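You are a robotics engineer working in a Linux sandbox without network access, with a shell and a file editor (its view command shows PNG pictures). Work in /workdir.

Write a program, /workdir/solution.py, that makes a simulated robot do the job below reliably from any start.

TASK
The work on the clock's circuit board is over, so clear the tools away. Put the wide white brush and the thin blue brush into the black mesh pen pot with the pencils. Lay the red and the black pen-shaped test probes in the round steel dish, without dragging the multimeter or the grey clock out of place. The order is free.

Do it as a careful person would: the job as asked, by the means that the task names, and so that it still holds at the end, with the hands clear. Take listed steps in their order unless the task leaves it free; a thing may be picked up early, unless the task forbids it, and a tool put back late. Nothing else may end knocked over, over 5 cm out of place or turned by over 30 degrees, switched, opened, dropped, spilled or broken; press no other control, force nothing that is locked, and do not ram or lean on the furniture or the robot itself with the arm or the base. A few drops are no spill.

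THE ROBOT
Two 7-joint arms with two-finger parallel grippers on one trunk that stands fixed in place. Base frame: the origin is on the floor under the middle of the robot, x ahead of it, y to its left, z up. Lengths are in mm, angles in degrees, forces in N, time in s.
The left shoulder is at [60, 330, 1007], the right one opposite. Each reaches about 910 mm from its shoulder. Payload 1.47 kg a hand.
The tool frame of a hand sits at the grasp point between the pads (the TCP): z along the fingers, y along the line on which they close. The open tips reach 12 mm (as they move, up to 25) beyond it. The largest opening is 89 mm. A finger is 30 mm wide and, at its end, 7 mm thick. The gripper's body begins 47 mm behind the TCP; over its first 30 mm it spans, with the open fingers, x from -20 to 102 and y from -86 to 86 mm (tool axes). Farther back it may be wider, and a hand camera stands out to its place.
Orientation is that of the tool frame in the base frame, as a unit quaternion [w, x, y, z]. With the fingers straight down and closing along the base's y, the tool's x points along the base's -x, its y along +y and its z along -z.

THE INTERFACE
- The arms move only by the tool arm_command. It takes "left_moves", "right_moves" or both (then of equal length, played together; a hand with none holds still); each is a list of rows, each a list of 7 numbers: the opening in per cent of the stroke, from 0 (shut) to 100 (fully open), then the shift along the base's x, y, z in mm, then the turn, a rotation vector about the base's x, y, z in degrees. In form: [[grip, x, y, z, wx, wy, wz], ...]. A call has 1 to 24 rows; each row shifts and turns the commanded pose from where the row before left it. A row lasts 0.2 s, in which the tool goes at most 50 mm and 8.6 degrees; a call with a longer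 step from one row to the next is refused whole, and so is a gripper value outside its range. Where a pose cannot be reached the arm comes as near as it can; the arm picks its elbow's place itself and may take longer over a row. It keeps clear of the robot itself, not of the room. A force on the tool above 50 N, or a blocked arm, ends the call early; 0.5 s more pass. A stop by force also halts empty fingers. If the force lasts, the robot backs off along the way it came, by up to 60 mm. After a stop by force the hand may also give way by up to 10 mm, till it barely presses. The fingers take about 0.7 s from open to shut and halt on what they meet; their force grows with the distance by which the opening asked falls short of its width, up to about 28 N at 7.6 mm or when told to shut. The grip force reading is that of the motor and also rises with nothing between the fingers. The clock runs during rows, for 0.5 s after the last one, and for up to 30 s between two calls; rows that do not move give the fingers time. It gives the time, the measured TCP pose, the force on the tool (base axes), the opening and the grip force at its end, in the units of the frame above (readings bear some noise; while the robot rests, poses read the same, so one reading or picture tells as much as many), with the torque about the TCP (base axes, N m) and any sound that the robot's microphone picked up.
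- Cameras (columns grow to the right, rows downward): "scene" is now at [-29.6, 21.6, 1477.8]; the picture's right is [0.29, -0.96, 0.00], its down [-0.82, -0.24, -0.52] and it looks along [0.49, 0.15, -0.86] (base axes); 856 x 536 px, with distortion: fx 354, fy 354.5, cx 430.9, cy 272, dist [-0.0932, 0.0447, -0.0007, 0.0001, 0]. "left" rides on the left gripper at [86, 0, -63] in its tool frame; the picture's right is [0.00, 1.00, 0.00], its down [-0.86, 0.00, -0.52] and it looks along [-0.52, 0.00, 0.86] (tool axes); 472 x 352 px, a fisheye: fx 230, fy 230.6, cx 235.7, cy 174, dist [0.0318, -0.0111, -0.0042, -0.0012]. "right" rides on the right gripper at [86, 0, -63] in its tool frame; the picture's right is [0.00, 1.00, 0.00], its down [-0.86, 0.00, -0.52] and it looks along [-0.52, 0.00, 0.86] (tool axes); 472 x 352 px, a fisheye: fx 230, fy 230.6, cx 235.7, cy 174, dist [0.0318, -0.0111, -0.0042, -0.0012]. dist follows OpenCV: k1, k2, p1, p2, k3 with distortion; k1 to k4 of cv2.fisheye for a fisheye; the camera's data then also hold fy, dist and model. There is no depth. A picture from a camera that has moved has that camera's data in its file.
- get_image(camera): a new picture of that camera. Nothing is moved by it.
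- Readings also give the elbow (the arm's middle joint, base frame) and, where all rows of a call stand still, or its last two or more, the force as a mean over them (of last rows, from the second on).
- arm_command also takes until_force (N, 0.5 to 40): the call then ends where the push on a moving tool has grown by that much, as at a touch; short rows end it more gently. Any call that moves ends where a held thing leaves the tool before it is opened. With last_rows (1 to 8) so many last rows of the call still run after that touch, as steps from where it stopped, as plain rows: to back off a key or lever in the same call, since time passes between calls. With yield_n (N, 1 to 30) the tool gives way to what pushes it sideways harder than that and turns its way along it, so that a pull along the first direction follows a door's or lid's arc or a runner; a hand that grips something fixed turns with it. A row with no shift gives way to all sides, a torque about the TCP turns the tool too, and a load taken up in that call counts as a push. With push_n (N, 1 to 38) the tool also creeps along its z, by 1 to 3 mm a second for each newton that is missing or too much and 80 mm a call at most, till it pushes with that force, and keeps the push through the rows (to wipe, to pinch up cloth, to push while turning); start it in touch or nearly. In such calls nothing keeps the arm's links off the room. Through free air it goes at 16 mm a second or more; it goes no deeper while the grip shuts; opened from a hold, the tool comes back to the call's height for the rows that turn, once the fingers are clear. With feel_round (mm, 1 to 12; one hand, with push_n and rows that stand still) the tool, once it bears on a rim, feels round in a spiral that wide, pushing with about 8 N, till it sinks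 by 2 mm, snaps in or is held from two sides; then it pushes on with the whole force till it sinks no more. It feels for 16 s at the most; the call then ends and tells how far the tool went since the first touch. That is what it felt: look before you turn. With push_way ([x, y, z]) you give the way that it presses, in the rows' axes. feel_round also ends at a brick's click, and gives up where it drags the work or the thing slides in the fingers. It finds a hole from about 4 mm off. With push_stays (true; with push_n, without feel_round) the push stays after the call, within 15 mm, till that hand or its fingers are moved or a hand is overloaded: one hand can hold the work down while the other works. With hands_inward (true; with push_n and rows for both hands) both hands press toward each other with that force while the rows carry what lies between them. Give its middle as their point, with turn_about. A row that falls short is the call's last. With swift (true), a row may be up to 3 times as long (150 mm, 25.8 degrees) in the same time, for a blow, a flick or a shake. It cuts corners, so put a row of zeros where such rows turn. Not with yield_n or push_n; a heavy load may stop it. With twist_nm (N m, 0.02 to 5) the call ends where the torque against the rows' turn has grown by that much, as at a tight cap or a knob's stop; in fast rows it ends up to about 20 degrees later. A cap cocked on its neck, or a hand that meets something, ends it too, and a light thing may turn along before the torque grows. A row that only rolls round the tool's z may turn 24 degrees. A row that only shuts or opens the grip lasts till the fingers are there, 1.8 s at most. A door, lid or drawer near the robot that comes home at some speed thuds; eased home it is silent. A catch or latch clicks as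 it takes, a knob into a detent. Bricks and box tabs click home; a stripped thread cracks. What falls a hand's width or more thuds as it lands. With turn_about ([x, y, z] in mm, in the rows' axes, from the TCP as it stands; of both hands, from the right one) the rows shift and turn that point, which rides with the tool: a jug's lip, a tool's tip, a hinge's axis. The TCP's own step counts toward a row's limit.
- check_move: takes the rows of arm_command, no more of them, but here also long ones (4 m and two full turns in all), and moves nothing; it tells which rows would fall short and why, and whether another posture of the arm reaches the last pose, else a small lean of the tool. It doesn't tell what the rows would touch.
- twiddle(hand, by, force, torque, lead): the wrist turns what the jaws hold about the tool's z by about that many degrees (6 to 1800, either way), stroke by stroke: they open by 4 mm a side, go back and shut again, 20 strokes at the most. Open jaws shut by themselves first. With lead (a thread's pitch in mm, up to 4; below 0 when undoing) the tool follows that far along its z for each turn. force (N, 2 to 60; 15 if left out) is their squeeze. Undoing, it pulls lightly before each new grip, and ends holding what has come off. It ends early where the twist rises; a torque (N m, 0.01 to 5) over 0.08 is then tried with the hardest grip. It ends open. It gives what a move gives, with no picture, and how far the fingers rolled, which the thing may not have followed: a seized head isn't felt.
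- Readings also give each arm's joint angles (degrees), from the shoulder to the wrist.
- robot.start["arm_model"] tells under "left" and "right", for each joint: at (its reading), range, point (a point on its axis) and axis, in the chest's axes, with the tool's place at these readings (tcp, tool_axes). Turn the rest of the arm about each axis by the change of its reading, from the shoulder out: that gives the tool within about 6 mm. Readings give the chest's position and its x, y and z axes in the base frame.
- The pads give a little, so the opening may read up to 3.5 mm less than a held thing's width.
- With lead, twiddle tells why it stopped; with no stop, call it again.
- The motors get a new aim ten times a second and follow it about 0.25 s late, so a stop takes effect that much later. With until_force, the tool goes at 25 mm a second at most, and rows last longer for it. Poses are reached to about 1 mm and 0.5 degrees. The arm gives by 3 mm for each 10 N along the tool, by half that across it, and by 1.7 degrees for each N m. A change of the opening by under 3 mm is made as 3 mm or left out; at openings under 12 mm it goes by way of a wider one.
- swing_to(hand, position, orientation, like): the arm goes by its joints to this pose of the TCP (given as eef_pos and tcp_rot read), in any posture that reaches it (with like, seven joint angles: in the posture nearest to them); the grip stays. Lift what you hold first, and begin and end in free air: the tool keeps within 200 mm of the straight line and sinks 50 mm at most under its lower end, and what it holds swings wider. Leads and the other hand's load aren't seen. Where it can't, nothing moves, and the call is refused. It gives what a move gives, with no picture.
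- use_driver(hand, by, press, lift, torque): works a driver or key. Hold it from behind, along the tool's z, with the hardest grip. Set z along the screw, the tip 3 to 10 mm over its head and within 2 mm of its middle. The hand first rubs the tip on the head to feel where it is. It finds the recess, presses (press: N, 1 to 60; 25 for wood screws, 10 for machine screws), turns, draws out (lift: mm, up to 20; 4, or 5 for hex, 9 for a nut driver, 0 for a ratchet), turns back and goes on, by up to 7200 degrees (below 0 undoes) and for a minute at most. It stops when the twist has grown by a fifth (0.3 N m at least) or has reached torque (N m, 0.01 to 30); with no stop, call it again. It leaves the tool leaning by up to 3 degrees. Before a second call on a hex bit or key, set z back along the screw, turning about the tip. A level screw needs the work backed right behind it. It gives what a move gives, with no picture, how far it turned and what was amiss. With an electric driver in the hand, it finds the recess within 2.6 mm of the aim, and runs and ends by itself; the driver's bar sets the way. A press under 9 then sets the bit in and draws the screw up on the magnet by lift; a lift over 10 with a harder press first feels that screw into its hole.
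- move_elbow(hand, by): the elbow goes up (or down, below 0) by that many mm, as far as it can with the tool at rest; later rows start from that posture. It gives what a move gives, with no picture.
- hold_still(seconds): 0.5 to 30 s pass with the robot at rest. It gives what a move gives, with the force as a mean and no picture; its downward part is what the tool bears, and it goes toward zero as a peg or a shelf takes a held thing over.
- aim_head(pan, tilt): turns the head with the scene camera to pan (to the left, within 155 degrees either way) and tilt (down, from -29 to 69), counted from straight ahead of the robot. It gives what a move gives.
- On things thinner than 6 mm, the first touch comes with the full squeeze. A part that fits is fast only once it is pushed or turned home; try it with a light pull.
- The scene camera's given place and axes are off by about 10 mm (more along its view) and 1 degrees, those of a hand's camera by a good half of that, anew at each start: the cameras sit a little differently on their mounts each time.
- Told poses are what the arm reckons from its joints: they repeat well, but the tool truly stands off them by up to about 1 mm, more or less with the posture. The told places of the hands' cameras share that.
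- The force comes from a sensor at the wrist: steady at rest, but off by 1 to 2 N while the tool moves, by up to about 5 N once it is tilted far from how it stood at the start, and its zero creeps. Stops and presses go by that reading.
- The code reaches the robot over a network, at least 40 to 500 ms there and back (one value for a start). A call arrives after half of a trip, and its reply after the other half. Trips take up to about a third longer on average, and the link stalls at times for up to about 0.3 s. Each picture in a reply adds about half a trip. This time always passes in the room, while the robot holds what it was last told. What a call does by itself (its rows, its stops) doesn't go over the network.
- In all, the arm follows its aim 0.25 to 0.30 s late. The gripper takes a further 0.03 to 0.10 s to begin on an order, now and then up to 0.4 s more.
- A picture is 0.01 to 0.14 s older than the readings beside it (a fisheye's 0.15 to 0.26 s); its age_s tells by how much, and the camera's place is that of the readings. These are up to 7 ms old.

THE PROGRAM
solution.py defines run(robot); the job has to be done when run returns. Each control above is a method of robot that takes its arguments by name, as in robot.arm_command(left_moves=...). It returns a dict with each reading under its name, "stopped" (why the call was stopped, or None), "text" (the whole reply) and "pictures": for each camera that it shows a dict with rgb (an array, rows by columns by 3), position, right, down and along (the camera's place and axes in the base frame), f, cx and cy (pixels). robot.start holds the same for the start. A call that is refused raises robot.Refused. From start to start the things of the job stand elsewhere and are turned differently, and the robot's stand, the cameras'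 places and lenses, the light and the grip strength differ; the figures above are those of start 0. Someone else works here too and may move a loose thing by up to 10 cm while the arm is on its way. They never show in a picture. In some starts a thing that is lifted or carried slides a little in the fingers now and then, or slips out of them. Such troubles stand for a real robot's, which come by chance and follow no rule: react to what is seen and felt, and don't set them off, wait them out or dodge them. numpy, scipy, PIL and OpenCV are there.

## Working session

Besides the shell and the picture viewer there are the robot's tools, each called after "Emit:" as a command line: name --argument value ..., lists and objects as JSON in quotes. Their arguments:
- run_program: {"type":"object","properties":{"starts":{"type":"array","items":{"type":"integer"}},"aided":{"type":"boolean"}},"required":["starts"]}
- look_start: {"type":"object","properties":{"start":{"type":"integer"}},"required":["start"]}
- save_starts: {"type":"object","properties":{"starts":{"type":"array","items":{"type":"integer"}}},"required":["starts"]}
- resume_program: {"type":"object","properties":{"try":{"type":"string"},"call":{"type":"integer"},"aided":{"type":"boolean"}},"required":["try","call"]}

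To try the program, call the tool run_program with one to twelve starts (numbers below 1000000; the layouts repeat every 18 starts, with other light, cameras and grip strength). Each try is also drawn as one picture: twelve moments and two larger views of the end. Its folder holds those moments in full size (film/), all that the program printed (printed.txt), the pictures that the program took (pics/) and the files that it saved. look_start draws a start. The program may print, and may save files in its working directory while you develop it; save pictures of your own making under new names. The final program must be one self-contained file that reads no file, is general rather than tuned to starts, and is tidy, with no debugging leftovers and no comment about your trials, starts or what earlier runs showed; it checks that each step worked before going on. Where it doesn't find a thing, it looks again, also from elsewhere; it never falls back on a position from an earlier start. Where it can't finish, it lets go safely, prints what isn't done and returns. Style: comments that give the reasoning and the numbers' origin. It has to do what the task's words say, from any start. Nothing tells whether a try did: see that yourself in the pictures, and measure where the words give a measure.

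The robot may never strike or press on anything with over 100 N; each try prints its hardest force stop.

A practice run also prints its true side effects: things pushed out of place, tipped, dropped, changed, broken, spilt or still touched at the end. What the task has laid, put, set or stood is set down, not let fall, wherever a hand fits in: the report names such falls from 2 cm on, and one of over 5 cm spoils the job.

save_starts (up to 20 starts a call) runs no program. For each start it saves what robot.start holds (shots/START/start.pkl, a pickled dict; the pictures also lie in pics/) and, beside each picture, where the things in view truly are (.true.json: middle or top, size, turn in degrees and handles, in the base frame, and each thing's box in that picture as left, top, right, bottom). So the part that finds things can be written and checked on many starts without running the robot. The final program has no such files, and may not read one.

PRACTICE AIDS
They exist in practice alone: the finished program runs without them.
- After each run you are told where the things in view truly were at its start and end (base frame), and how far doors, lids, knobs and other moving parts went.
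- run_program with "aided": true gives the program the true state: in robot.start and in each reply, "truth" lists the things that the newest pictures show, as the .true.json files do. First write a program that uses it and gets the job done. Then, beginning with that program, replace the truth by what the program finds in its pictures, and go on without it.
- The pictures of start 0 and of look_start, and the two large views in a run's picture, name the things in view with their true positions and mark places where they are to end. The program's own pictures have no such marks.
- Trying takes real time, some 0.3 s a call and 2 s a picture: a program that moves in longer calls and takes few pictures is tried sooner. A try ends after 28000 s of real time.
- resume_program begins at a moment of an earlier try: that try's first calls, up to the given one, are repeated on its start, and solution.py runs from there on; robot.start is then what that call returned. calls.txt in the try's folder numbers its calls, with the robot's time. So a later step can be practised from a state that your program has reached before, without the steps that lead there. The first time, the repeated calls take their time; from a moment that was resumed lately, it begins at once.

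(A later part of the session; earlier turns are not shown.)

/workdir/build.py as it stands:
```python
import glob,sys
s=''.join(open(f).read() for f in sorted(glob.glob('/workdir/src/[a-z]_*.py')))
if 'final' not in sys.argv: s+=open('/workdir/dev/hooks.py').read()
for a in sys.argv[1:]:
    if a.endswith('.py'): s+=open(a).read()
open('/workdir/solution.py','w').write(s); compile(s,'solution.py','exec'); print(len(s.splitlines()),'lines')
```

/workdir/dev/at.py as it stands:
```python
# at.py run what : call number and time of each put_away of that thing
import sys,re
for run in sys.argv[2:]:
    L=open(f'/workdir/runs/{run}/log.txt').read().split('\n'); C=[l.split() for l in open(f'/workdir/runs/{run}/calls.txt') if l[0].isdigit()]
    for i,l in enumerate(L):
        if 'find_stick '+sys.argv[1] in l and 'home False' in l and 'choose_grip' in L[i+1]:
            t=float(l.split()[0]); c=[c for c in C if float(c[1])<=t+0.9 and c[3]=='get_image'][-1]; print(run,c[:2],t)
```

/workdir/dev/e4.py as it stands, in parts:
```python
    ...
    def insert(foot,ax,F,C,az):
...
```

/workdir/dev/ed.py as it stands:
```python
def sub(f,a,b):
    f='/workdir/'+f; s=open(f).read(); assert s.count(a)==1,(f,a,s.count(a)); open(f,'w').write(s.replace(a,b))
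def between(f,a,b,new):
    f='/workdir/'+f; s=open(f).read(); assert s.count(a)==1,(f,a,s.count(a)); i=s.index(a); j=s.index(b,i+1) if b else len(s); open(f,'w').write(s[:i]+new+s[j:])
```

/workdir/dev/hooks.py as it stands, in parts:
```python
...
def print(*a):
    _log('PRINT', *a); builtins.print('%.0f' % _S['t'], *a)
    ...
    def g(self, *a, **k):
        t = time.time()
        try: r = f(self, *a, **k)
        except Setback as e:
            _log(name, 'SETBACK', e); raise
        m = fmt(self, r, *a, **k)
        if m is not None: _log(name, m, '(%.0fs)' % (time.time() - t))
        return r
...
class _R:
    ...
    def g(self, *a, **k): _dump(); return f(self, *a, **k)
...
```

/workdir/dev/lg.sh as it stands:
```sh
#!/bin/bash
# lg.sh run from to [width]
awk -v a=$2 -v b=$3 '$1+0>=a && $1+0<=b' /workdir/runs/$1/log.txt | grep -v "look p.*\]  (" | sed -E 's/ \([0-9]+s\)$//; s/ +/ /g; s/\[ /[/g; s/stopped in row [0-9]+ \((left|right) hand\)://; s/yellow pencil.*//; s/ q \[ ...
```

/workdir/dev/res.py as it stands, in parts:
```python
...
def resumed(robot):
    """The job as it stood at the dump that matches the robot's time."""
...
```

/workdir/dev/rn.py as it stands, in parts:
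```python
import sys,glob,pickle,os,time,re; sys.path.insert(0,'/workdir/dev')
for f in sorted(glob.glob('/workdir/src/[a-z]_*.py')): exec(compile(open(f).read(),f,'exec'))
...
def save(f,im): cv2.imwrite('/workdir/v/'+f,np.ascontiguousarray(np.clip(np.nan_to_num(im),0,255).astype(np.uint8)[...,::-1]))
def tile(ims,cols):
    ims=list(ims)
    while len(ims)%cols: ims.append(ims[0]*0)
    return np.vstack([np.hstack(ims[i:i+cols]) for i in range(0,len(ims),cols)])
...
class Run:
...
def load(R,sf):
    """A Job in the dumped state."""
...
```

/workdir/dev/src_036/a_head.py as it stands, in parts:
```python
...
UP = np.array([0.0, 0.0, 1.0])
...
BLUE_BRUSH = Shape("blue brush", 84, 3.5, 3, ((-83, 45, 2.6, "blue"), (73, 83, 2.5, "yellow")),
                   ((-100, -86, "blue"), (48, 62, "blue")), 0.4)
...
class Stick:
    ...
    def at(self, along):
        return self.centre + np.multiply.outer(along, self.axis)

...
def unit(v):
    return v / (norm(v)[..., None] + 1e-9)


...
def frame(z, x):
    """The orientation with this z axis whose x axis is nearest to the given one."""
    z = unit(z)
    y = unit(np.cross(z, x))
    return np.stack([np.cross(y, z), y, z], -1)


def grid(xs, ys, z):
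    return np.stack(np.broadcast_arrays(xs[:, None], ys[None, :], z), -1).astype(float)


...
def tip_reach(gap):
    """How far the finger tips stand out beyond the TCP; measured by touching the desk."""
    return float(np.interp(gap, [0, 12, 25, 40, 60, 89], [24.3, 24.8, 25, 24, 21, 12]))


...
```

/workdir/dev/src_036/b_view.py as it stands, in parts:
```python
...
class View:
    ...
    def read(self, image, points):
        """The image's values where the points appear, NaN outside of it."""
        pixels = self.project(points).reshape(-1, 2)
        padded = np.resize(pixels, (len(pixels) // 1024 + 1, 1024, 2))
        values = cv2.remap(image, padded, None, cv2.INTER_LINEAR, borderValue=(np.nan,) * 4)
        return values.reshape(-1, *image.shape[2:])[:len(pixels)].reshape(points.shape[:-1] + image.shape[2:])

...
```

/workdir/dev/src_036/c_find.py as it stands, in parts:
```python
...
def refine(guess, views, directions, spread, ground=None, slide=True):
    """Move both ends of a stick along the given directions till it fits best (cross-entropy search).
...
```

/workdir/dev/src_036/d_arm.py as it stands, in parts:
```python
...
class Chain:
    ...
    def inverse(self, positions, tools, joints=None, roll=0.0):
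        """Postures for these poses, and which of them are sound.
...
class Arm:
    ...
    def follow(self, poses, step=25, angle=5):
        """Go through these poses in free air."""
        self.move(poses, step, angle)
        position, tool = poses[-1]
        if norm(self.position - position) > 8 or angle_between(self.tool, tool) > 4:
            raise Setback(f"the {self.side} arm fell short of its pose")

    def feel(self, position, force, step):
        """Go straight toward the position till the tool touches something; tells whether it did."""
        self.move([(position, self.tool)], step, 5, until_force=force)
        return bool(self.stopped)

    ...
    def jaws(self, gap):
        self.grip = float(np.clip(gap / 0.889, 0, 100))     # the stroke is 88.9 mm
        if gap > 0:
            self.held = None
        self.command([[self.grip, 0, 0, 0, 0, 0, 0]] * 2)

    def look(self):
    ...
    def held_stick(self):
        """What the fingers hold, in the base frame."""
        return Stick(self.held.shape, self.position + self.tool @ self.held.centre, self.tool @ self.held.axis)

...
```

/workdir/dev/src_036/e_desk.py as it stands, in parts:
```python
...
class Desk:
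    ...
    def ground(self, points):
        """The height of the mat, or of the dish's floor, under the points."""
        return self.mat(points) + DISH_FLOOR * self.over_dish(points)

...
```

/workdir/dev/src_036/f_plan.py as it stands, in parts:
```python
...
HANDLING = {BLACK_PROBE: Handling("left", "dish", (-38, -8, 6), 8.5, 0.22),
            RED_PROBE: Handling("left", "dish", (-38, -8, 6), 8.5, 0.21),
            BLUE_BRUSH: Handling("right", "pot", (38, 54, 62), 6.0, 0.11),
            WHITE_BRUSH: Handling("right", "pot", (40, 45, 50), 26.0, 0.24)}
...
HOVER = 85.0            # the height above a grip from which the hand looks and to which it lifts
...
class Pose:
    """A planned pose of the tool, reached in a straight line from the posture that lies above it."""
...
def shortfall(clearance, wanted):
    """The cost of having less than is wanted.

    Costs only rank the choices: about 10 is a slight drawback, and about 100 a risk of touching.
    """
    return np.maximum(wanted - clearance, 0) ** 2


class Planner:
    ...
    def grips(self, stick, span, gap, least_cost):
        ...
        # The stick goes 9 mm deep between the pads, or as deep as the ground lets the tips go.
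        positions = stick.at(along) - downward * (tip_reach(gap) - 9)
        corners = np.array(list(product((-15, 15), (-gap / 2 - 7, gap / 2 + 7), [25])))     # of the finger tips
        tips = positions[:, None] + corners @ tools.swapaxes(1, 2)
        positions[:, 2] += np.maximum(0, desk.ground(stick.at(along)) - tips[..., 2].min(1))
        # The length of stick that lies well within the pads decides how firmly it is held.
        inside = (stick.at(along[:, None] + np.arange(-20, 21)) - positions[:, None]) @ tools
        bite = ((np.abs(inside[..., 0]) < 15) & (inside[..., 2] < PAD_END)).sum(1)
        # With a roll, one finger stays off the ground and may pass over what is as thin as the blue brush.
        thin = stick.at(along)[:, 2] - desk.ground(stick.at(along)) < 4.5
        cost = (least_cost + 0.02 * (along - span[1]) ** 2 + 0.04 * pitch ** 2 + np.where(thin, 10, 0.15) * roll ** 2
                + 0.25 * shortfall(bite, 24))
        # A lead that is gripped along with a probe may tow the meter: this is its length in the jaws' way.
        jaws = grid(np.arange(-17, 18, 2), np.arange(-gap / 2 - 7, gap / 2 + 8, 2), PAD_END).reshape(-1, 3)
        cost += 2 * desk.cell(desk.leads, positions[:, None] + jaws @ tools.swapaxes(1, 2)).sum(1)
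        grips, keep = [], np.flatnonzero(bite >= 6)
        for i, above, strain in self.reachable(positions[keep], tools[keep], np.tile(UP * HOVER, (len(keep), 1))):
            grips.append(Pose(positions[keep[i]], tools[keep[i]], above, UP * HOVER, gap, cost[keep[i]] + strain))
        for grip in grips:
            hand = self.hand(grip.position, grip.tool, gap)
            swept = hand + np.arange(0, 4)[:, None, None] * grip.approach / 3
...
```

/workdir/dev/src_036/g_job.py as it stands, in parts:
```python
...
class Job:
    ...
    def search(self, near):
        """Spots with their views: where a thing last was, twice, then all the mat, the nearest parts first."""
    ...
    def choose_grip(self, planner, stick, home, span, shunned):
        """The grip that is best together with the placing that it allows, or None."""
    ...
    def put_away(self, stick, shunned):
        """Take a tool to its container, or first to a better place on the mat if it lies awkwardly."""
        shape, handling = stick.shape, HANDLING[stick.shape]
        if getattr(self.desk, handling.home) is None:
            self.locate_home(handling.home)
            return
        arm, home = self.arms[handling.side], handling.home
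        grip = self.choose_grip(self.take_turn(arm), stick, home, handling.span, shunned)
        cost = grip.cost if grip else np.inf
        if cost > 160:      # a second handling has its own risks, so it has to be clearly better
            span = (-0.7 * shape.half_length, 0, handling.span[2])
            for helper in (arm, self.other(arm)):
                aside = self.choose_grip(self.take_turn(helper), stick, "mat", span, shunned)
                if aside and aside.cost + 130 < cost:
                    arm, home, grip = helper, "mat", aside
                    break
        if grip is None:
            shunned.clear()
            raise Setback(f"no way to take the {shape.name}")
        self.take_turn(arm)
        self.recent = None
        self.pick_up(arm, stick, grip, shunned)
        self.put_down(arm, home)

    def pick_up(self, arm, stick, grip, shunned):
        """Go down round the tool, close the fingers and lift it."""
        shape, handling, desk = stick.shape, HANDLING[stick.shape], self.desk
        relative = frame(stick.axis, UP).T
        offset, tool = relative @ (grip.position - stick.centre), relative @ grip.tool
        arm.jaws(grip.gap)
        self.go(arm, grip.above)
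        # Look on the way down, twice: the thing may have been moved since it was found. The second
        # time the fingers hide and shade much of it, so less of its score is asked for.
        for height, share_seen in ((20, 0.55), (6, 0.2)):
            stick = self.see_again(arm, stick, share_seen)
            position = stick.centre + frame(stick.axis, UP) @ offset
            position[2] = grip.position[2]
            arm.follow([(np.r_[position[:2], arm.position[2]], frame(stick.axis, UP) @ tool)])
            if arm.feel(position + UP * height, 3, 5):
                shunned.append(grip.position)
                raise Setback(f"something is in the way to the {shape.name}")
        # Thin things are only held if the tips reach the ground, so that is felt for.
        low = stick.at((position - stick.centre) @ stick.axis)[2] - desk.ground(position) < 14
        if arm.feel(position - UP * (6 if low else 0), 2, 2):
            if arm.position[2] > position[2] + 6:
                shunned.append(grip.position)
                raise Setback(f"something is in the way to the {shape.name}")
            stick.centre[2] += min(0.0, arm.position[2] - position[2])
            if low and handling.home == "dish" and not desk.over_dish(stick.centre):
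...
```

```bash
cd /workdir && sh dev/lg.sh 036_start137 85 250 135 | grep -vE "find_home|seen|carry" | cut -c1-135
```

```text
 98 find_stick black probe [703.2 357. 758. ] [-1 -100 0] sc 0.75 home False
 98 choose_grip left dish grip 0 gap 22 s -10 [703.3 367. 777.5] z [0. 0. -100.] x [-1. -100. -0.]
 110 jaws left [678.8 390. 962.9] gap 21.6 F [0.1, -0.8, -0.8] 
 115 follow left [702.3 366.8 862. ] gap 21.6 F [0.5, -0.7, -0.5] 
 118 feel to [702.8 367. 797.5] left [702.5 366.6 797.2] gap 21.6 F [0.1, -0.1, -0.5] 
 120 follow left [702.3 367.7 797.2] gap 21.6 F [0.3, -0.5, -0.6] 
 122 feel to [702.5 367. 783.5] left [702.9 366.7 783.7] gap 21.6 F [0.0, -0.6, -0.6] 
 123 feel to [702.5 367. 771.5] left [702.6 366.7 778.3] gap 21.6 F [0.0, -0.8, -0.1]  the force on t
 123 clear_steps 4 of 16
 124 follow left [702.8 366.8 781.5] gap 21.6 F [0.1, -0.8, -0.8] 
 125 feel to [702.6 378.7 781.3] left [702.4 379.1 781.2] gap 21.6 F [0.2, -0.6, -0.5] 
 127 follow left [702.7 366. 778.2] gap 21.6 F [-0.2, -0.2, -0.4] 
 129 jaws left [703.5 366. 778.2] gap 8.4 F [-1.8, -1.6, 6.7] 
 131 follow left [657.3 366.9 858.2] gap 8.4 F [0.3, -0.7, -0.9] 
 131 pick_up held [9. 0. 20.2] [100. 0. 0.]
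 137 follow left [620.5 470. 856.6] gap 8.4 F [0.6, -0.7, -0.6] 
 140 follow left [620.3 471.8 856.9] gap 8.4 F [0.6, -0.9, -0.7] 
 143 feel to [620.2 471.3 811.3] left [620.5 471.6 811.6] gap 8.4 F [0.1, -0.4, -0.3] 
 144 feel to [620.2 471.3 782.3] left [619.8 471.3 804.7] gap 8.4 F [0.3, -0.6, -0.1]  the force on th
 144 lower True cost 5 z [-13. -4. -99.] x [96. 26. -14.] off [-0.4 -0. 7.4] black probe [625.8 472.9 783.4] [96 26 -14] sc 0.00
 146 jaws left [619.9 471.3 804.8] gap 21.2 F [0.1, -0.6, 0.1] 
 147 follow left [620.1 471.3 829. ] gap 21.2 F [0.1, -0.3, -0.8] 
 148 jaws left [620.2 471.4 828.7] gap 21.2 F [0.1, -0.4, -0.7] 
 149 follow left [620.2 472.1 853.1] gap 21.2 F [0.5, -0.2, -0.3] 
 165 find_stick black probe [625.5 473. 774.7] [98 20 -5] sc 0.61 home True
 183 find_stick red probe [659.5 272.2 758. ] [4 -100 0] sc 0.82 home False
 183 choose_grip left dish grip 14 gap 22 s -26 [658.4 298.2 777.5] z [0. 0. -100.] x [4. -100. 0.]
 193 jaws left [658.3 293.5 966.9] gap 22.1 F [0.1, -0.5, -0.9] 
 199 follow left [657.4 297.9 862.3] gap 22.1 F [-0.3, -0.5, -0.4] 
 202 feel to [657.7 298.1 797.5] left [657.3 298.3 797.1] gap 22.1 F [0.2, -0.5, -0.4] 
 204 follow left [657.4 298. 797.5] gap 22.1 F [-0.1, -0.7, -0.5] 
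 205 feel to [657.8 298.1 783.5] left [658.4 297.8 782.9] gap 22.1 F [-0.1, -0.5, -0.6] 
 207 feel to [657.8 298.1 771.5] left [658.2 297.9 778.5] gap 22.1 F [0.1, -0.4, 0.0]  the force on th
 207 clear_steps 12 of 12
 208 follow left [658.2 298.1 781.6] gap 22.1 F [-0.1, -0.4, -1.1] 
 210 feel to [656.7 341.9 781.5] left [655.7 342.6 780.9] gap 22.1 F [-0.2, -0.9, -1.1] 
 212 follow left [658.8 297.2 779.1] gap 22.1 F [0.2, -0.1, -1.0] 
 214 jaws left [659.3 296.9 777.8] gap 8.4 F [-2.0, -0.4, 5.3] 
 216 follow left [613.1 297.6 858.7] gap 8.4 F [0.0, -0.4, -0.9] 
 216 pick_up held [24.7 0. 19.9] [100. 0. 0.]
 222 follow left [612.6 438.1 859.3] gap 8.4 F [-0.2, -0.9, -1.1] 
 224 follow left [613.8 439.6 859.2] gap 8.4 F [-0.3, -1.2, -1.4] 
 227 feel to [613.2 439.4 813. ] left [612.6 439.9 813.1] gap 8.4 F [-0.1, -0.5, -0.5] 
 229 feel to [613.2 439.4 784. ] left [612.8 440.4 804. ] gap 8.4 F [0.9, 0.0, -0.2]  the force on the
 229 lower True cost 6 z [-13. -4. -99.] x [96. 26. -14.] off [-0.4 1. 5. ] red probe [633.7 446.1 780.9] [96 26 -14] sc 0.00
 231 jaws left [612.8 440.4 804. ] gap 21.2 F [-0.1, -0.5, -0.3] 
 232 follow left [612.3 439.3 828.4] gap 21.2 F [0.0, -0.3, -1.2] 
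 233 jaws left [612.3 439.2 828. ] gap 21.2 F [0.0, -0.4, -0.9] 
 234 follow left [612.9 441.2 852.4] gap 21.2 F [-0.3, -0.1, -0.8] 
 250 find_stick black probe [623.7 473.4 775.5] [97 22 -6] sc 0.56 home True
 250 find_stick red probe [622.9 443. 780.7] [96 24 -15] sc 0.71 home True
```

```bash
cd /workdir && cat > /tmp/a.py <<'E'
import glob,re,numpy as np
rows=[]
for d in sorted(glob.glob('/workdir/runs/0[123]*_start*')):
    if int(d.split('/')[-1][:3])<16: continue
    try: L=open(d+'/log.txt').read().split('\n')
    except: continue
    cur=None;name=None;st=None
    for l in L:
        m=re.search(r'find_stick (\w+ \w+) \[([^\]]*)\] \[([^\]]*)\]',l)
        if m: name=m.group(1); st=np.array(m.group(2).split(),float),np.array(m.group(3).split(),float)/100; cur=None
        m=re.search(r'  seen (\w+ \w+) \[([^\]]*)\] \[([^\]]*)\]',l)
        if m: st=np.array(m.group(2).split(),float),np.array(m.group(3).split(),float)/100
        m=re.search(r'choose_grip (\w+) (\w+) grip (\d+) gap (\d+) s (-?\d+) \[[^\]]*\] z \[([^\]]*)\]',l)
        if m: z=np.array(m.group(6).split(),float)/100; g=z
        m=re.search(r'jaws \w+ \[([^\]]*)\] .*gap ([\d.]+) F \[([^\]]*)\]',l)
        if m and name=='blue brush' and float(m.group(2))<9 and cur is None:
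            p=np.array(m.group(1).split(),float); s=(p+25*g-st[0])@st[1]
            cur=dict(run=d.split('/')[-1],t=int(l[:5]),s=s,pitch=np.degrees(np.arcsin(g@st[1])),gap=float(m.group(2)),F=eval(m.group(3))[2],res='ok'); rows.append(cur)
        if cur and 'PRINT' in l and ('slipped' in l or 'missed' in l) and cur['res']=='ok': cur['res']='SLIP after %ds'%(int(l[:5])-cur['t']) if 'slipped' in l else 'MISS'
for r in rows:
    if r['res']!='ok': print('%s %d s %.0f pitch %.0f gap %.1f F %.1f %s'%tuple(r.values()))
print(len(rows))
for lo,hi in ((-60,30),(30,44),(44,50),(50,54),(54,58),(58,70)):
    r=[x for x in rows if lo<=x['s']<hi]; print(lo,hi,len(r),'bad',sum(x['res']!='ok' for x in r),'gaps',np.round(np.percentile([x['gap'] for x in r] or [0],[0,50,100]),1))
for lo,hi in ((-30,-6),(-6,-2),(-2,2),(2,6),(6,30)):
    r=[x for x in rows if lo<=x['pitch']<hi]; print('pitch',lo,hi,len(r),'bad',sum(x['res']!='ok' for x in r))
E
python /tmp/a.py
```

```text
017_start38 377 s 51 pitch -4 gap 6.1 F 7.6 SLIP after 3s
020_start46 286 s -13 pitch 4 gap 5.5 F 8.9 SLIP after 2s
029_start64 438 s 42 pitch 0 gap 5.9 F 9.0 SLIP after 6s
030_start13 439 s 45 pitch 8 gap 5.1 F 5.4 SLIP after 142s
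030_start13 765 s 60 pitch -0 gap 3.5 F 6.3 MISS
036_start128 300 s 50 pitch -4 gap 6.0 F 7.2 SLIP after 2s
036_start128 351 s 51 pitch -4 gap 5.6 F 8.6 SLIP after 2s
100
-60 30 20 bad 1 gaps [4.  5.2 6.1]
30 44 37 bad 1 gaps [5.2 6.  6.1]
44 50 32 bad 1 gaps [5.1 6.  6.1]
50 54 7 bad 3 gaps [5.1 5.9 6.1]
54 58 2 bad 0 gaps [5.3 5.6 6. ]
58 70 1 bad 1 gaps [3.5 3.5 3.5]
pitch -30 -6 3 bad 0
pitch -6 -2 5 bad 3
pitch -2 2 82 bad 2
pitch 2 6 5 bad 1
pitch 6 30 5 bad 1
```

```bash
cd /workdir && python dev/at.py 'blue brush' 036_start128 && cat > dev/e15.py <<'E'

def run(robot):
    J = resumed(robot); arm = J.arms['right']; desk = J.desk
    stick = desk.sticks[BLUE_BRUSH]; out = []
    g0 = J.choose_grip(J.planners['right'], stick, 'pot', HANDLING[BLUE_BRUSH].span, [])
    for along, pitch in [(46, 0), (54, 0), (54, -4), (46, -4), (60, 0), (54, 4), (38, -4), (60, 4), (54, -8), (46, -8), (54, -4), (46, -4), (60, 0), (54, 0)]:
        across = unit(np.cross(UP, stick.axis)); down = unit(-UP + np.tan(np.radians(pitch)) * stick.axis)
        tool = frame(down, np.sign(g0.tool[:, 0] @ stick.axis) * stick.axis)
        p = stick.at(along) - down * (tip_reach(19) - 9)
        tips = p + np.array(list(product((-15, 15), (-16, 16), [25]))) @ tool.T
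        p[2] += max(0, desk.floor - tips[:, 2].min())
        q = arm.chain.inverse((p + UP * HOVER)[None], tool[None])[0][0]
        try:
            J.pick_up(arm, stick, Pose(p, tool, q, UP * HOVER, 19.0, 0), [])
            arm.follow([(arm.position + [15, 0, 0], arm.tool), (arm.position, arm.tool)], 15)
            out.append(f'{along}/{pitch}:ok{arm.gap}')
            arm.feel(np.r_[J.origin[0][:2] + (arm.position - arm.held_stick().centre)[:2], desk.floor + 15], 1.5, 4)
        except Setback as e:
            out.append(f'{along}/{pitch}:{str(e)[-22:]}')
        arm.jaws(19); arm.follow([(np.r_[arm.position[:2], desk.floor + 110], arm.tool)], 15)
        v = arm.look(); s = refine(stick, [v], [unit(np.cross(UP, stick.axis))], 4); s.score = .8; stick = s
    print(*out, sep='\n')
E
python build.py dev/res.py dev/e15.py
```

```text
036_start128 ['150', '278.2'] 278.0
036_start128 ['177', '321.9'] 322.0
036_start128 ['206', '371.9'] 372.0
1904 lines
```

Emit:
resume_program --try "runs/036_start128" --call 150

```text
start 128: the program crashed; ended at 640 s after 277 calls; force stops 0; side effects: none; picture: runs/037_start128/film.png
truly, at the start (base frame, mm): flat brush middle [579.0, 106.0, 774.0], turned 171.0 degrees; pen pot middle [521.0, -211.0, 802.0], turned -20.0 degrees; fine brush middle [629.0, -206.0, 756.0], turned -99.0 degrees; test probe middle [557.0, 271.0, 759.0], turned -88.0 degrees; steel parts dish middle [530.0, 460.0, 774.0], turned -90.0 degrees; test probe middle [673.0, 510.0, 759.0], turned -69.0 degrees; multimeter middle [443.0, 220.0, 766.0], turned 7.0 degrees; alarm clock middle [605.0, 196.0, 772.0], turned -95.0 degrees; range dial middle [444.0, 216.0, 783.0], turned to 135.0 degrees (shut 0.0, open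 270.0); test lead plug middle [456.0, 183.0, 787.0], turned 7.0 degrees; test lead plug middle [457.0, 169.0, 787.0], turned 7.0 degrees; test lead middle [514.0, 299.0, 760.0]; ribbon cable middle [567.0, 196.0, 777.0], its own corners [[564.0, 204.0, 762.0], [564.0, 187.0, 762.0], [577.0, 187.0, 788.0], [578.0, 204.0, 788.0]], 53% lying open; short pencil middle [508.0, -211.0, 823.0], turned -20.0 degrees; clock circuit board middle [549.0, 189.0, 757.0], turned -90.0 degrees; short pencil middle [534.0, -211.0, 823.0], turned -20.0 degrees
truly, at the end (base frame, mm): flat brush middle [579.0, 106.0, 774.0], turned 171.0 degrees; pen pot middle [521.0, -211.0, 802.0], turned -20.0 degrees; fine brush middle [655.0, -215.0, 756.0], turned -101.0 degrees; test probe middle [533.0, 447.0, 780.0], turned 15.0 degrees; steel parts dish middle [530.0, 460.0, 774.0], turned -90.0 degrees; test probe middle [513.0, 469.0, 783.0], turned 16.0 degrees; multimeter middle [443.0, 220.0, 766.0], turned 7.0 degrees; alarm clock middle [605.0, 196.0, 772.0], turned -95.0 degrees; short pencil middle [534.0, -211.0, 823.0], turned -20.0 degrees; short pencil middle [508.0, -211.0, 823.0], turned -20.0 degrees; plastic jug middle [634.0, -413.0, 818.0], turned -10.0 degrees; charging plug middle [889.0, -253.0, 753.0], turned 96.0 degrees; keypad enter key middle [668.0, -13.0, 782.0], slid to -0.0 (shut 0.0, open 4.0); keypad plus key middle [706.0, -14.0, 782.0], slid to -0.0 (shut 0.0, open 4.0); keypad minus key middle [734.0, -15.0, 782.0], slid to -0.0 (shut 0.0, open 4.0); menu mouse button middle [585.0, -6.0, 775.0], slid to -0.0 (shut 0.0, open 1.0)
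truly, parts that move: range dial turns from 0 (shut) to 270 (open) degrees: 135 at the start, 135 to 135 on the way, 135 at the end; menu mouse button slides from 0 (shut) to 1 (open) mm: -0 at the start, -0 to -0 on the way, -0 at the end; keypad enter key slides from 0 (shut) to 4 (open) mm: -0 at the start, -0 to -0 on the way, -0 at the end; main mouse button slides from 0 (shut) to 1 (open) mm: -0 at the start, -0 to -0 on the way, -0 at the end; keypad period key slides from 0 (shut) to 4 (open) mm: -0 at the start, -0 to -0 on the way, -0 at the end; keypad three key slides from 0 (shut) to 4 (open) mm: -0 at the start, -0 to -0 on the way, -0 at the end; keypad plus key slides from 0 (shut) to 4 (open) mm: -0 at the start, -0 to -0 on the way, -0 at the end; keypad minus key slides from 0 (shut) to 4 (open) mm: -0 at the start, -0 to -0 on the way, -0 at the end
Traceback (most recent call last):
  File "solution.py", line 1904, in run
    print(*out, sep='\n')
    ~~~~~^^^^^^^^^^^^^^^^
TypeError: print() got an unexpected keyword argument 'sep'
```

```bash
cd /workdir && python build.py >/dev/null; grep -E "pick_up|jaws.*gap [0-9]\.[0-9] |seen" runs/037_start128/log.txt | awk '/seen/{s=$0} /jaws/{j=$0} /pick_up/{print j; print $0}' | sed -E 's/ +/ /g; s/ q \[[^]]*\]//; s/\([0-9]+s\)//' | paste - - | cut -c1-170; tail -5 runs/037_start128/log.txt | cut -c1-100
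```

```text
 297 jaws right [ 623.8 -251.8 777.5] gap 6.0 F [-0.8, -0.3, 7.6] 	 298 pick_up held [45.4 0. 22.2] [-100. 0. 0.] 
 323 jaws right [ 621.7 -261.9 777.5] gap 6.0 F [-1.9, 0.3, 7.7] 	 324 pick_up held [53.8 0. 22.2] [-100. 0. 0.] 
 349 jaws right [ 622.4 -262.4 778.7] gap 6.0 F [-2.1, -0.2, 8.3] 	 351 pick_up SETBACK the blue brush slipped out of the fingers
 370 jaws right [ 627.7 -255. 779. ] gap 6.0 F [-0.9, 0.3, 7.8] 	 372 pick_up SETBACK the blue brush slipped out of the fingers
 390 jaws right [ 627.3 -268.3 777.9] gap 5.2 F [1.5, -0.3, 6.9] 	 392 pick_up held [59.6 0. 22.5] [-100. 0. 0.] 
 416 jaws right [ 632.4 -263.6 778.1] gap 5.2 F [-1.0, 0.7, 5.9] 	 418 pick_up held [53.8 0. 19.6] [-100. 0. 6.] 
 443 jaws right [ 637. -251.6 778.2] gap 5.2 F [0.3, 0.0, 6.6] 	 444 pick_up held [37.1 0. 25.5] [-100. 0. -7.] 
 469 jaws right [ 636.4 -271.2 778.5] gap 6.4 F [-0.8, 0.0, 7.0] 	 471 pick_up held [60. 0. 19.2] [-100. 0. 7.] 
 495 jaws right [ 638.7 -268.3 779.2] gap 5.2 F [-1.2, -0.1, 7.4] 	 497 pick_up held [52. 0. 31.5] [-99. 0. -14.] 
 522 jaws right [ 639.6 -261.4 779.2] gap 5.6 F [-2.4, 0.8, 7.5] 	 524 pick_up held [44.1 0. 30.4] [-99. 0. -14.] 
 548 jaws right [ 641.9 -268.6 778.2] gap 5.2 F [-0.1, 0.2, 6.7] 	 550 pick_up held [53. 0. 26.4] [-100. 0. -6.] 
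 575 jaws right [ 645.5 -259.4 778.2] gap 5.2 F [-1.6, 0.7, 8.3] 	 577 pick_up held [44.3 0. 26.1] [-100. 0. -7.] 
 601 jaws right [ 646.3 -273.4 777.9] gap 5.2 F [-0.3, 0.8, 6.7] 	 603 pick_up held [59.3 0. 22.6] [-100. 0. 0.] 
 628 jaws right [ 645.5 -269.6 777.4] gap 6.0 F [-0.1, 0.1, 6.2] 	 630 pick_up held [53.5 0. 22.3] [-100. 0. -0.] 
  631 follow right [ 644.2 -270.2  858.1] q [  4  28   2  96  -1  54 -72] gap 6.0 F [0.1, -0.2, 0.2]
  636 feel to [ 644.2 -269.4  767.2] right [ 644.6 -269.6  777.5] q [  3  36   2  99  -1  44 -72] ga
  637 jaws right [ 644.6 -269.5  777.9] q [  3  36   2  99  -1  45 -72] gap 18.8 F [-0.2, 0.5, 1.2] 
  639 follow right [ 643.9 -270.3  861.8] q [  3  28   2  96  -1  55 -72] gap 18.8 F [-0.3, 0.1, -0.
  640 look p041 right cam [ 659.5 -186.   924.9]  (1s)
```

```bash
cd /workdir && cat > /tmp/e.py <<'E'
import sys; sys.path.insert(0,'/workdir/dev')
from ed import *
between('src/f_plan.py','        # With a roll, one finger stays','        # A lead that is gripped','''        # What is as thin as the blue brush needs both tips flat on the ground: with a roll, one
        # finger may pass over it, and with a pitch, only the pads' corners hold it.
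        thin = stick.at(along)[:, 2] - desk.ground(stick.at(along)) < 4.5
        cost = (least_cost + 0.02 * (along - span[1]) ** 2 + 0.04 * pitch ** 2 + 0.15 * roll ** 2
                + thin * (10 * roll ** 2 + 50 * (pitch != 0)) + 0.25 * shortfall(bite, 24))
''')
sub('src/g_job.py','''        self.pick_up(arm, stick, grip, shunned)
''','''        shunned.append(grip.position)       # if this grip fails, the next attempt takes another
        self.pick_up(arm, stick, grip)
        shunned.pop()
''')
sub('src/g_job.py','def pick_up(self, arm, stick, grip, shunned):','def pick_up(self, arm, stick, grip):')
s=open('/workdir/src/g_job.py').read()
s=s.replace('''                shunned.append(grip.position)
                raise''','''                raise''').replace('''            shunned.append(grip.position)
            raise''','''            raise''')
open('/workdir/src/g_job.py','w').write(s)
E
python /tmp/e.py; grep -n "shunned" src/g_job.py; cat > /tmp/a.py <<'E'
import sys; sys.path.insert(0,'/workdir/dev')
from rn import *
for d in sorted(glob.glob('/workdir/runs/03[236]_start*')):
    class R: pass
    R.d=d; L=open(d+'/log.txt').read().split('\n')
    for k,l in enumerate(L):
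        if 'find_stick blue' in l and 'home False' in l and 'choose_grip' in L[k+1]:
            m=re.search(r'grip (\d+) gap (\d+) s (-?\d+) \[[^\]]*\] z \[([^\]]*)\]',L[k+1])
            if not m or abs(float(m.group(4).split()[2]))==100 and max(map(abs,map(float,m.group(4).split()[:2])))<2: break
            f=min(glob.glob(d+'/s0*.pkl'),key=lambda f:abs(int(f[-8:-4])-int(l[:5]))); J=load(R,f[-9:]); s=J.desk.sticks[BLUE_BRUSH]
            g=J.choose_grip(J.planners['right'],s,'pot',HANDLING[BLUE_BRUSH].span,[])
            print(d[-3:],'was',m.groups(),'now %.0f gap %.0f s %.0f'%(g.cost,g.gap,(g.position-s.centre)@s.axis),np.round(g.tool[:,2]*100)); break
E
python /tmp/a.py
```

```text
273:    def choose_grip(self, planner, stick, home, span, shunned):
280:                grips = sorted((grip for grip in grips if all(norm(grip.position - p) > 7 for p in shunned)),
291:    def put_away(self, stick, shunned):
298:        grip = self.choose_grip(self.take_turn(arm), stick, home, handling.span, shunned)
303:                aside = self.choose_grip(self.take_turn(helper), stick, "mat", span, shunned)
308:            shunned.clear()
312:        shunned.append(grip.position)       # if this grip fails, the next attempt takes another
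314:        shunned.pop()
387:        shape, gap, shunned = arm.held.shape, arm.gap + SPARE, []
390:                pose = self.hover(arm, home, gap, shunned)
396:                shunned.append(pose.position)
411:    def hover(self, arm, home, gap, shunned):
416:            plan = goals and planner.placing(arm.held, goals, arm.joints, gap, shunned, stay=1.0 if looked else 0.0)
425:                    plan = goals and planner.placing(arm.held, goals, arm.joints, gap, shunned)
489:    def attend_to(self, shape, shunned):
497:            self.put_away(stick, shunned)
503:        shunned, attempts = {shape: [] for shape in HANDLING}, dict.fromkeys(HANDLING, 9)
506:            seen = self.attempt(self.attend_to, shape, shunned[shape])
121 was ('70', '19', '40', ' 13.   6. -99.') now 120 gap 19 s 40 [ 13.   6. -99.]
122 was ('38', '19', '43', '  -1.   -7. -100.') now 46 gap 19 s 42 [   0.    0. -100.]
118 was ('288', '12', '66', '  0.  24. -97.') now 338 gap 12 s 66 [  0.  24. -97.]
128 was ('119', '19', '55', '   1.    7. -100.') now 169 gap 19 s 55 [   1.    7. -100.]
129 was ('102', '19', '54', ' -0.  24. -97.') now 152 gap 19 s 54 [ -0.  24. -97.]
136 was ('321', '12', '66', '  0.  24. -97.') now 371 gap 12 s 66 [  0.  24. -97.]
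139 was ('87', '19', '40', ' 13.   6. -99.') now 137 gap 19 s 40 [ 13.   6. -99.]
```

```bash
cd /workdir && sh dev/lg.sh 036_start131 195 300 135 | grep -vE "find_home|carry"; python - <<'E'
import sys; sys.path.insert(0,'/workdir/dev')
from rn import *
R=Run('036_start137'); idx=[int(m.group(2)) for m in re.finditer(r'(\d+) look p(\d+) left',R.log) if 80<int(m.group(1))<255]; print(idx)
ims=[]
for i in idx:
    v=R.v(i); P=grid(np.arange(760,430,-1.),np.arange(560,200,-1.),775.); im=v.read(255*(v.rgb/255)**.75,P); im=np.nan_to_num(im).copy(); cv2.putText(im,str(i),(4,18),0,.6,(255,255,0),2); ims.append(im)
save('a.png',tile([ims[k] for k in (1,5,7,10,14,16) if k<len(ims)],3))
E
```

```text
 205 find_stick black probe [578.4 523. 774.3] [100 -9 -4] sc 0.68 home True
 212 swing True want [3 1 0 118 -9 52 -35] left [564.7 326.3 964.1] gap 88.8 F [0.0, 0.3, -0.1] 
 226 find_stick red probe [582.2 359.9 757.9] [-11 99 0] sc 0.64 home False
 226 choose_grip left dish grip 125 gap 15 s -27 [584.1 332.9 779.4] z [6. 8. -100.] x [-12. 99. 7.]
 241 jaws left [554.8 400.8 962.7] gap 14.8 F [0.4, 0.1, -0.2] 
 245 seen red probe [582.3 361.1 757.9] [-11 99 0] sc 0.67 apart 1.2
 247 follow left [584.8 332.3 864.2] gap 14.8 F [0.4, 0.0, -0.2] 
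 251 feel to [584.2 332.9 799.4] left [584.7 332.4 799. ] gap 14.8 F [0.1, 0.1, -0.1] 
 252 seen red probe [582.5 360.1 757.9] [-9 100 0] sc 0.72 apart 1.1
 254 follow left [583.6 332.8 799.2] gap 14.8 F [0.7, 0.1, -0.4] 
 256 feel to [583.8 332.9 785.4] left [584.1 332.2 787. ] gap 14.8 F [0.0, 0.2, 1.5]  the force on the
 256 pick_up SETBACK something is in the way to the red probe
 256 PRINT Setback: something is in the way to the red probe.
 279 find_stick black probe [579. 523. 774.2] [99 -10 -3] sc 0.67 home True
[12, 13, 14, 15, 16, 17, 18, 19, 20, 21, 22, 23, 24, 25, 26, 27, 28, 29]
```

View /workdir/v/a.png

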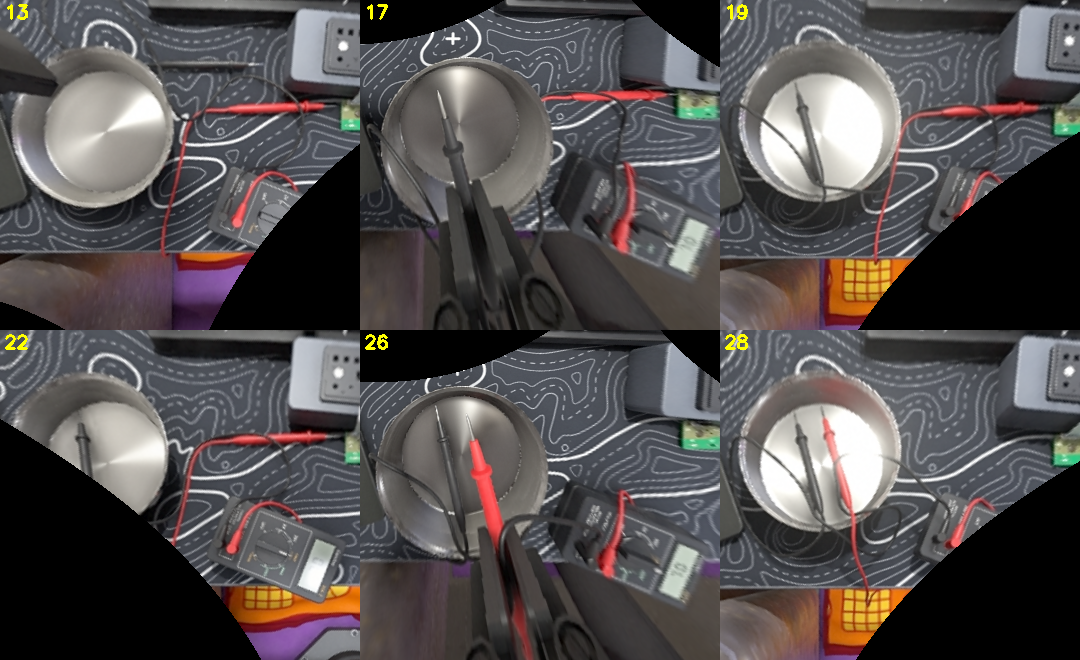

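```bash
cd /workdir && cat > /tmp/e.py <<'E'
import sys; sys.path.insert(0,'/workdir/dev')
from ed import *
between('src/f_plan.py','        # What is as thin as the blue brush','        # A lead that is gripped','''        # What is as thin as the blue brush needs both tips flat on the ground: with a roll, one finger
        # may pass over it; with a pitch, only the pads' corners hold it, and worst if they barely dip.
        thin = stick.at(along)[:, 2] - desk.ground(stick.at(along)) < 4.5
        askew = 10 * roll ** 2 + np.interp(np.abs(pitch), [0, 4, 8], [0, 70, 25])
        cost = (least_cost + 0.02 * (along - span[1]) ** 2 + 0.04 * pitch ** 2 + 0.15 * roll ** 2
                + thin * askew + 0.25 * shortfall(bite, 24))
''')
E
python /tmp/e.py; python /tmp/a.py; python build.py; awk 'length>120' src/*.py
```

```text
121 was ('70', '19', '40', ' 13.   6. -99.') now 95 gap 19 s 40 [ 13.   6. -99.]
122 was ('38', '19', '43', '  -1.   -7. -100.') now 46 gap 19 s 42 [   0.    0. -100.]
118 was ('288', '12', '66', '  0.  24. -97.') now 313 gap 12 s 66 [  0.  24. -97.]
128 was ('119', '19', '55', '   1.    7. -100.') now 178 gap 19 s 58 [   0.    0. -100.]
129 was ('102', '19', '54', ' -0.  24. -97.') now 127 gap 19 s 54 [ -0.  24. -97.]
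136 was ('321', '12', '66', '  0.  24. -97.') now 346 gap 12 s 66 [  0.  24. -97.]
139 was ('87', '19', '40', ' 13.   6. -99.') now 112 gap 19 s 40 [ 13.   6. -99.]
1839 lines
```

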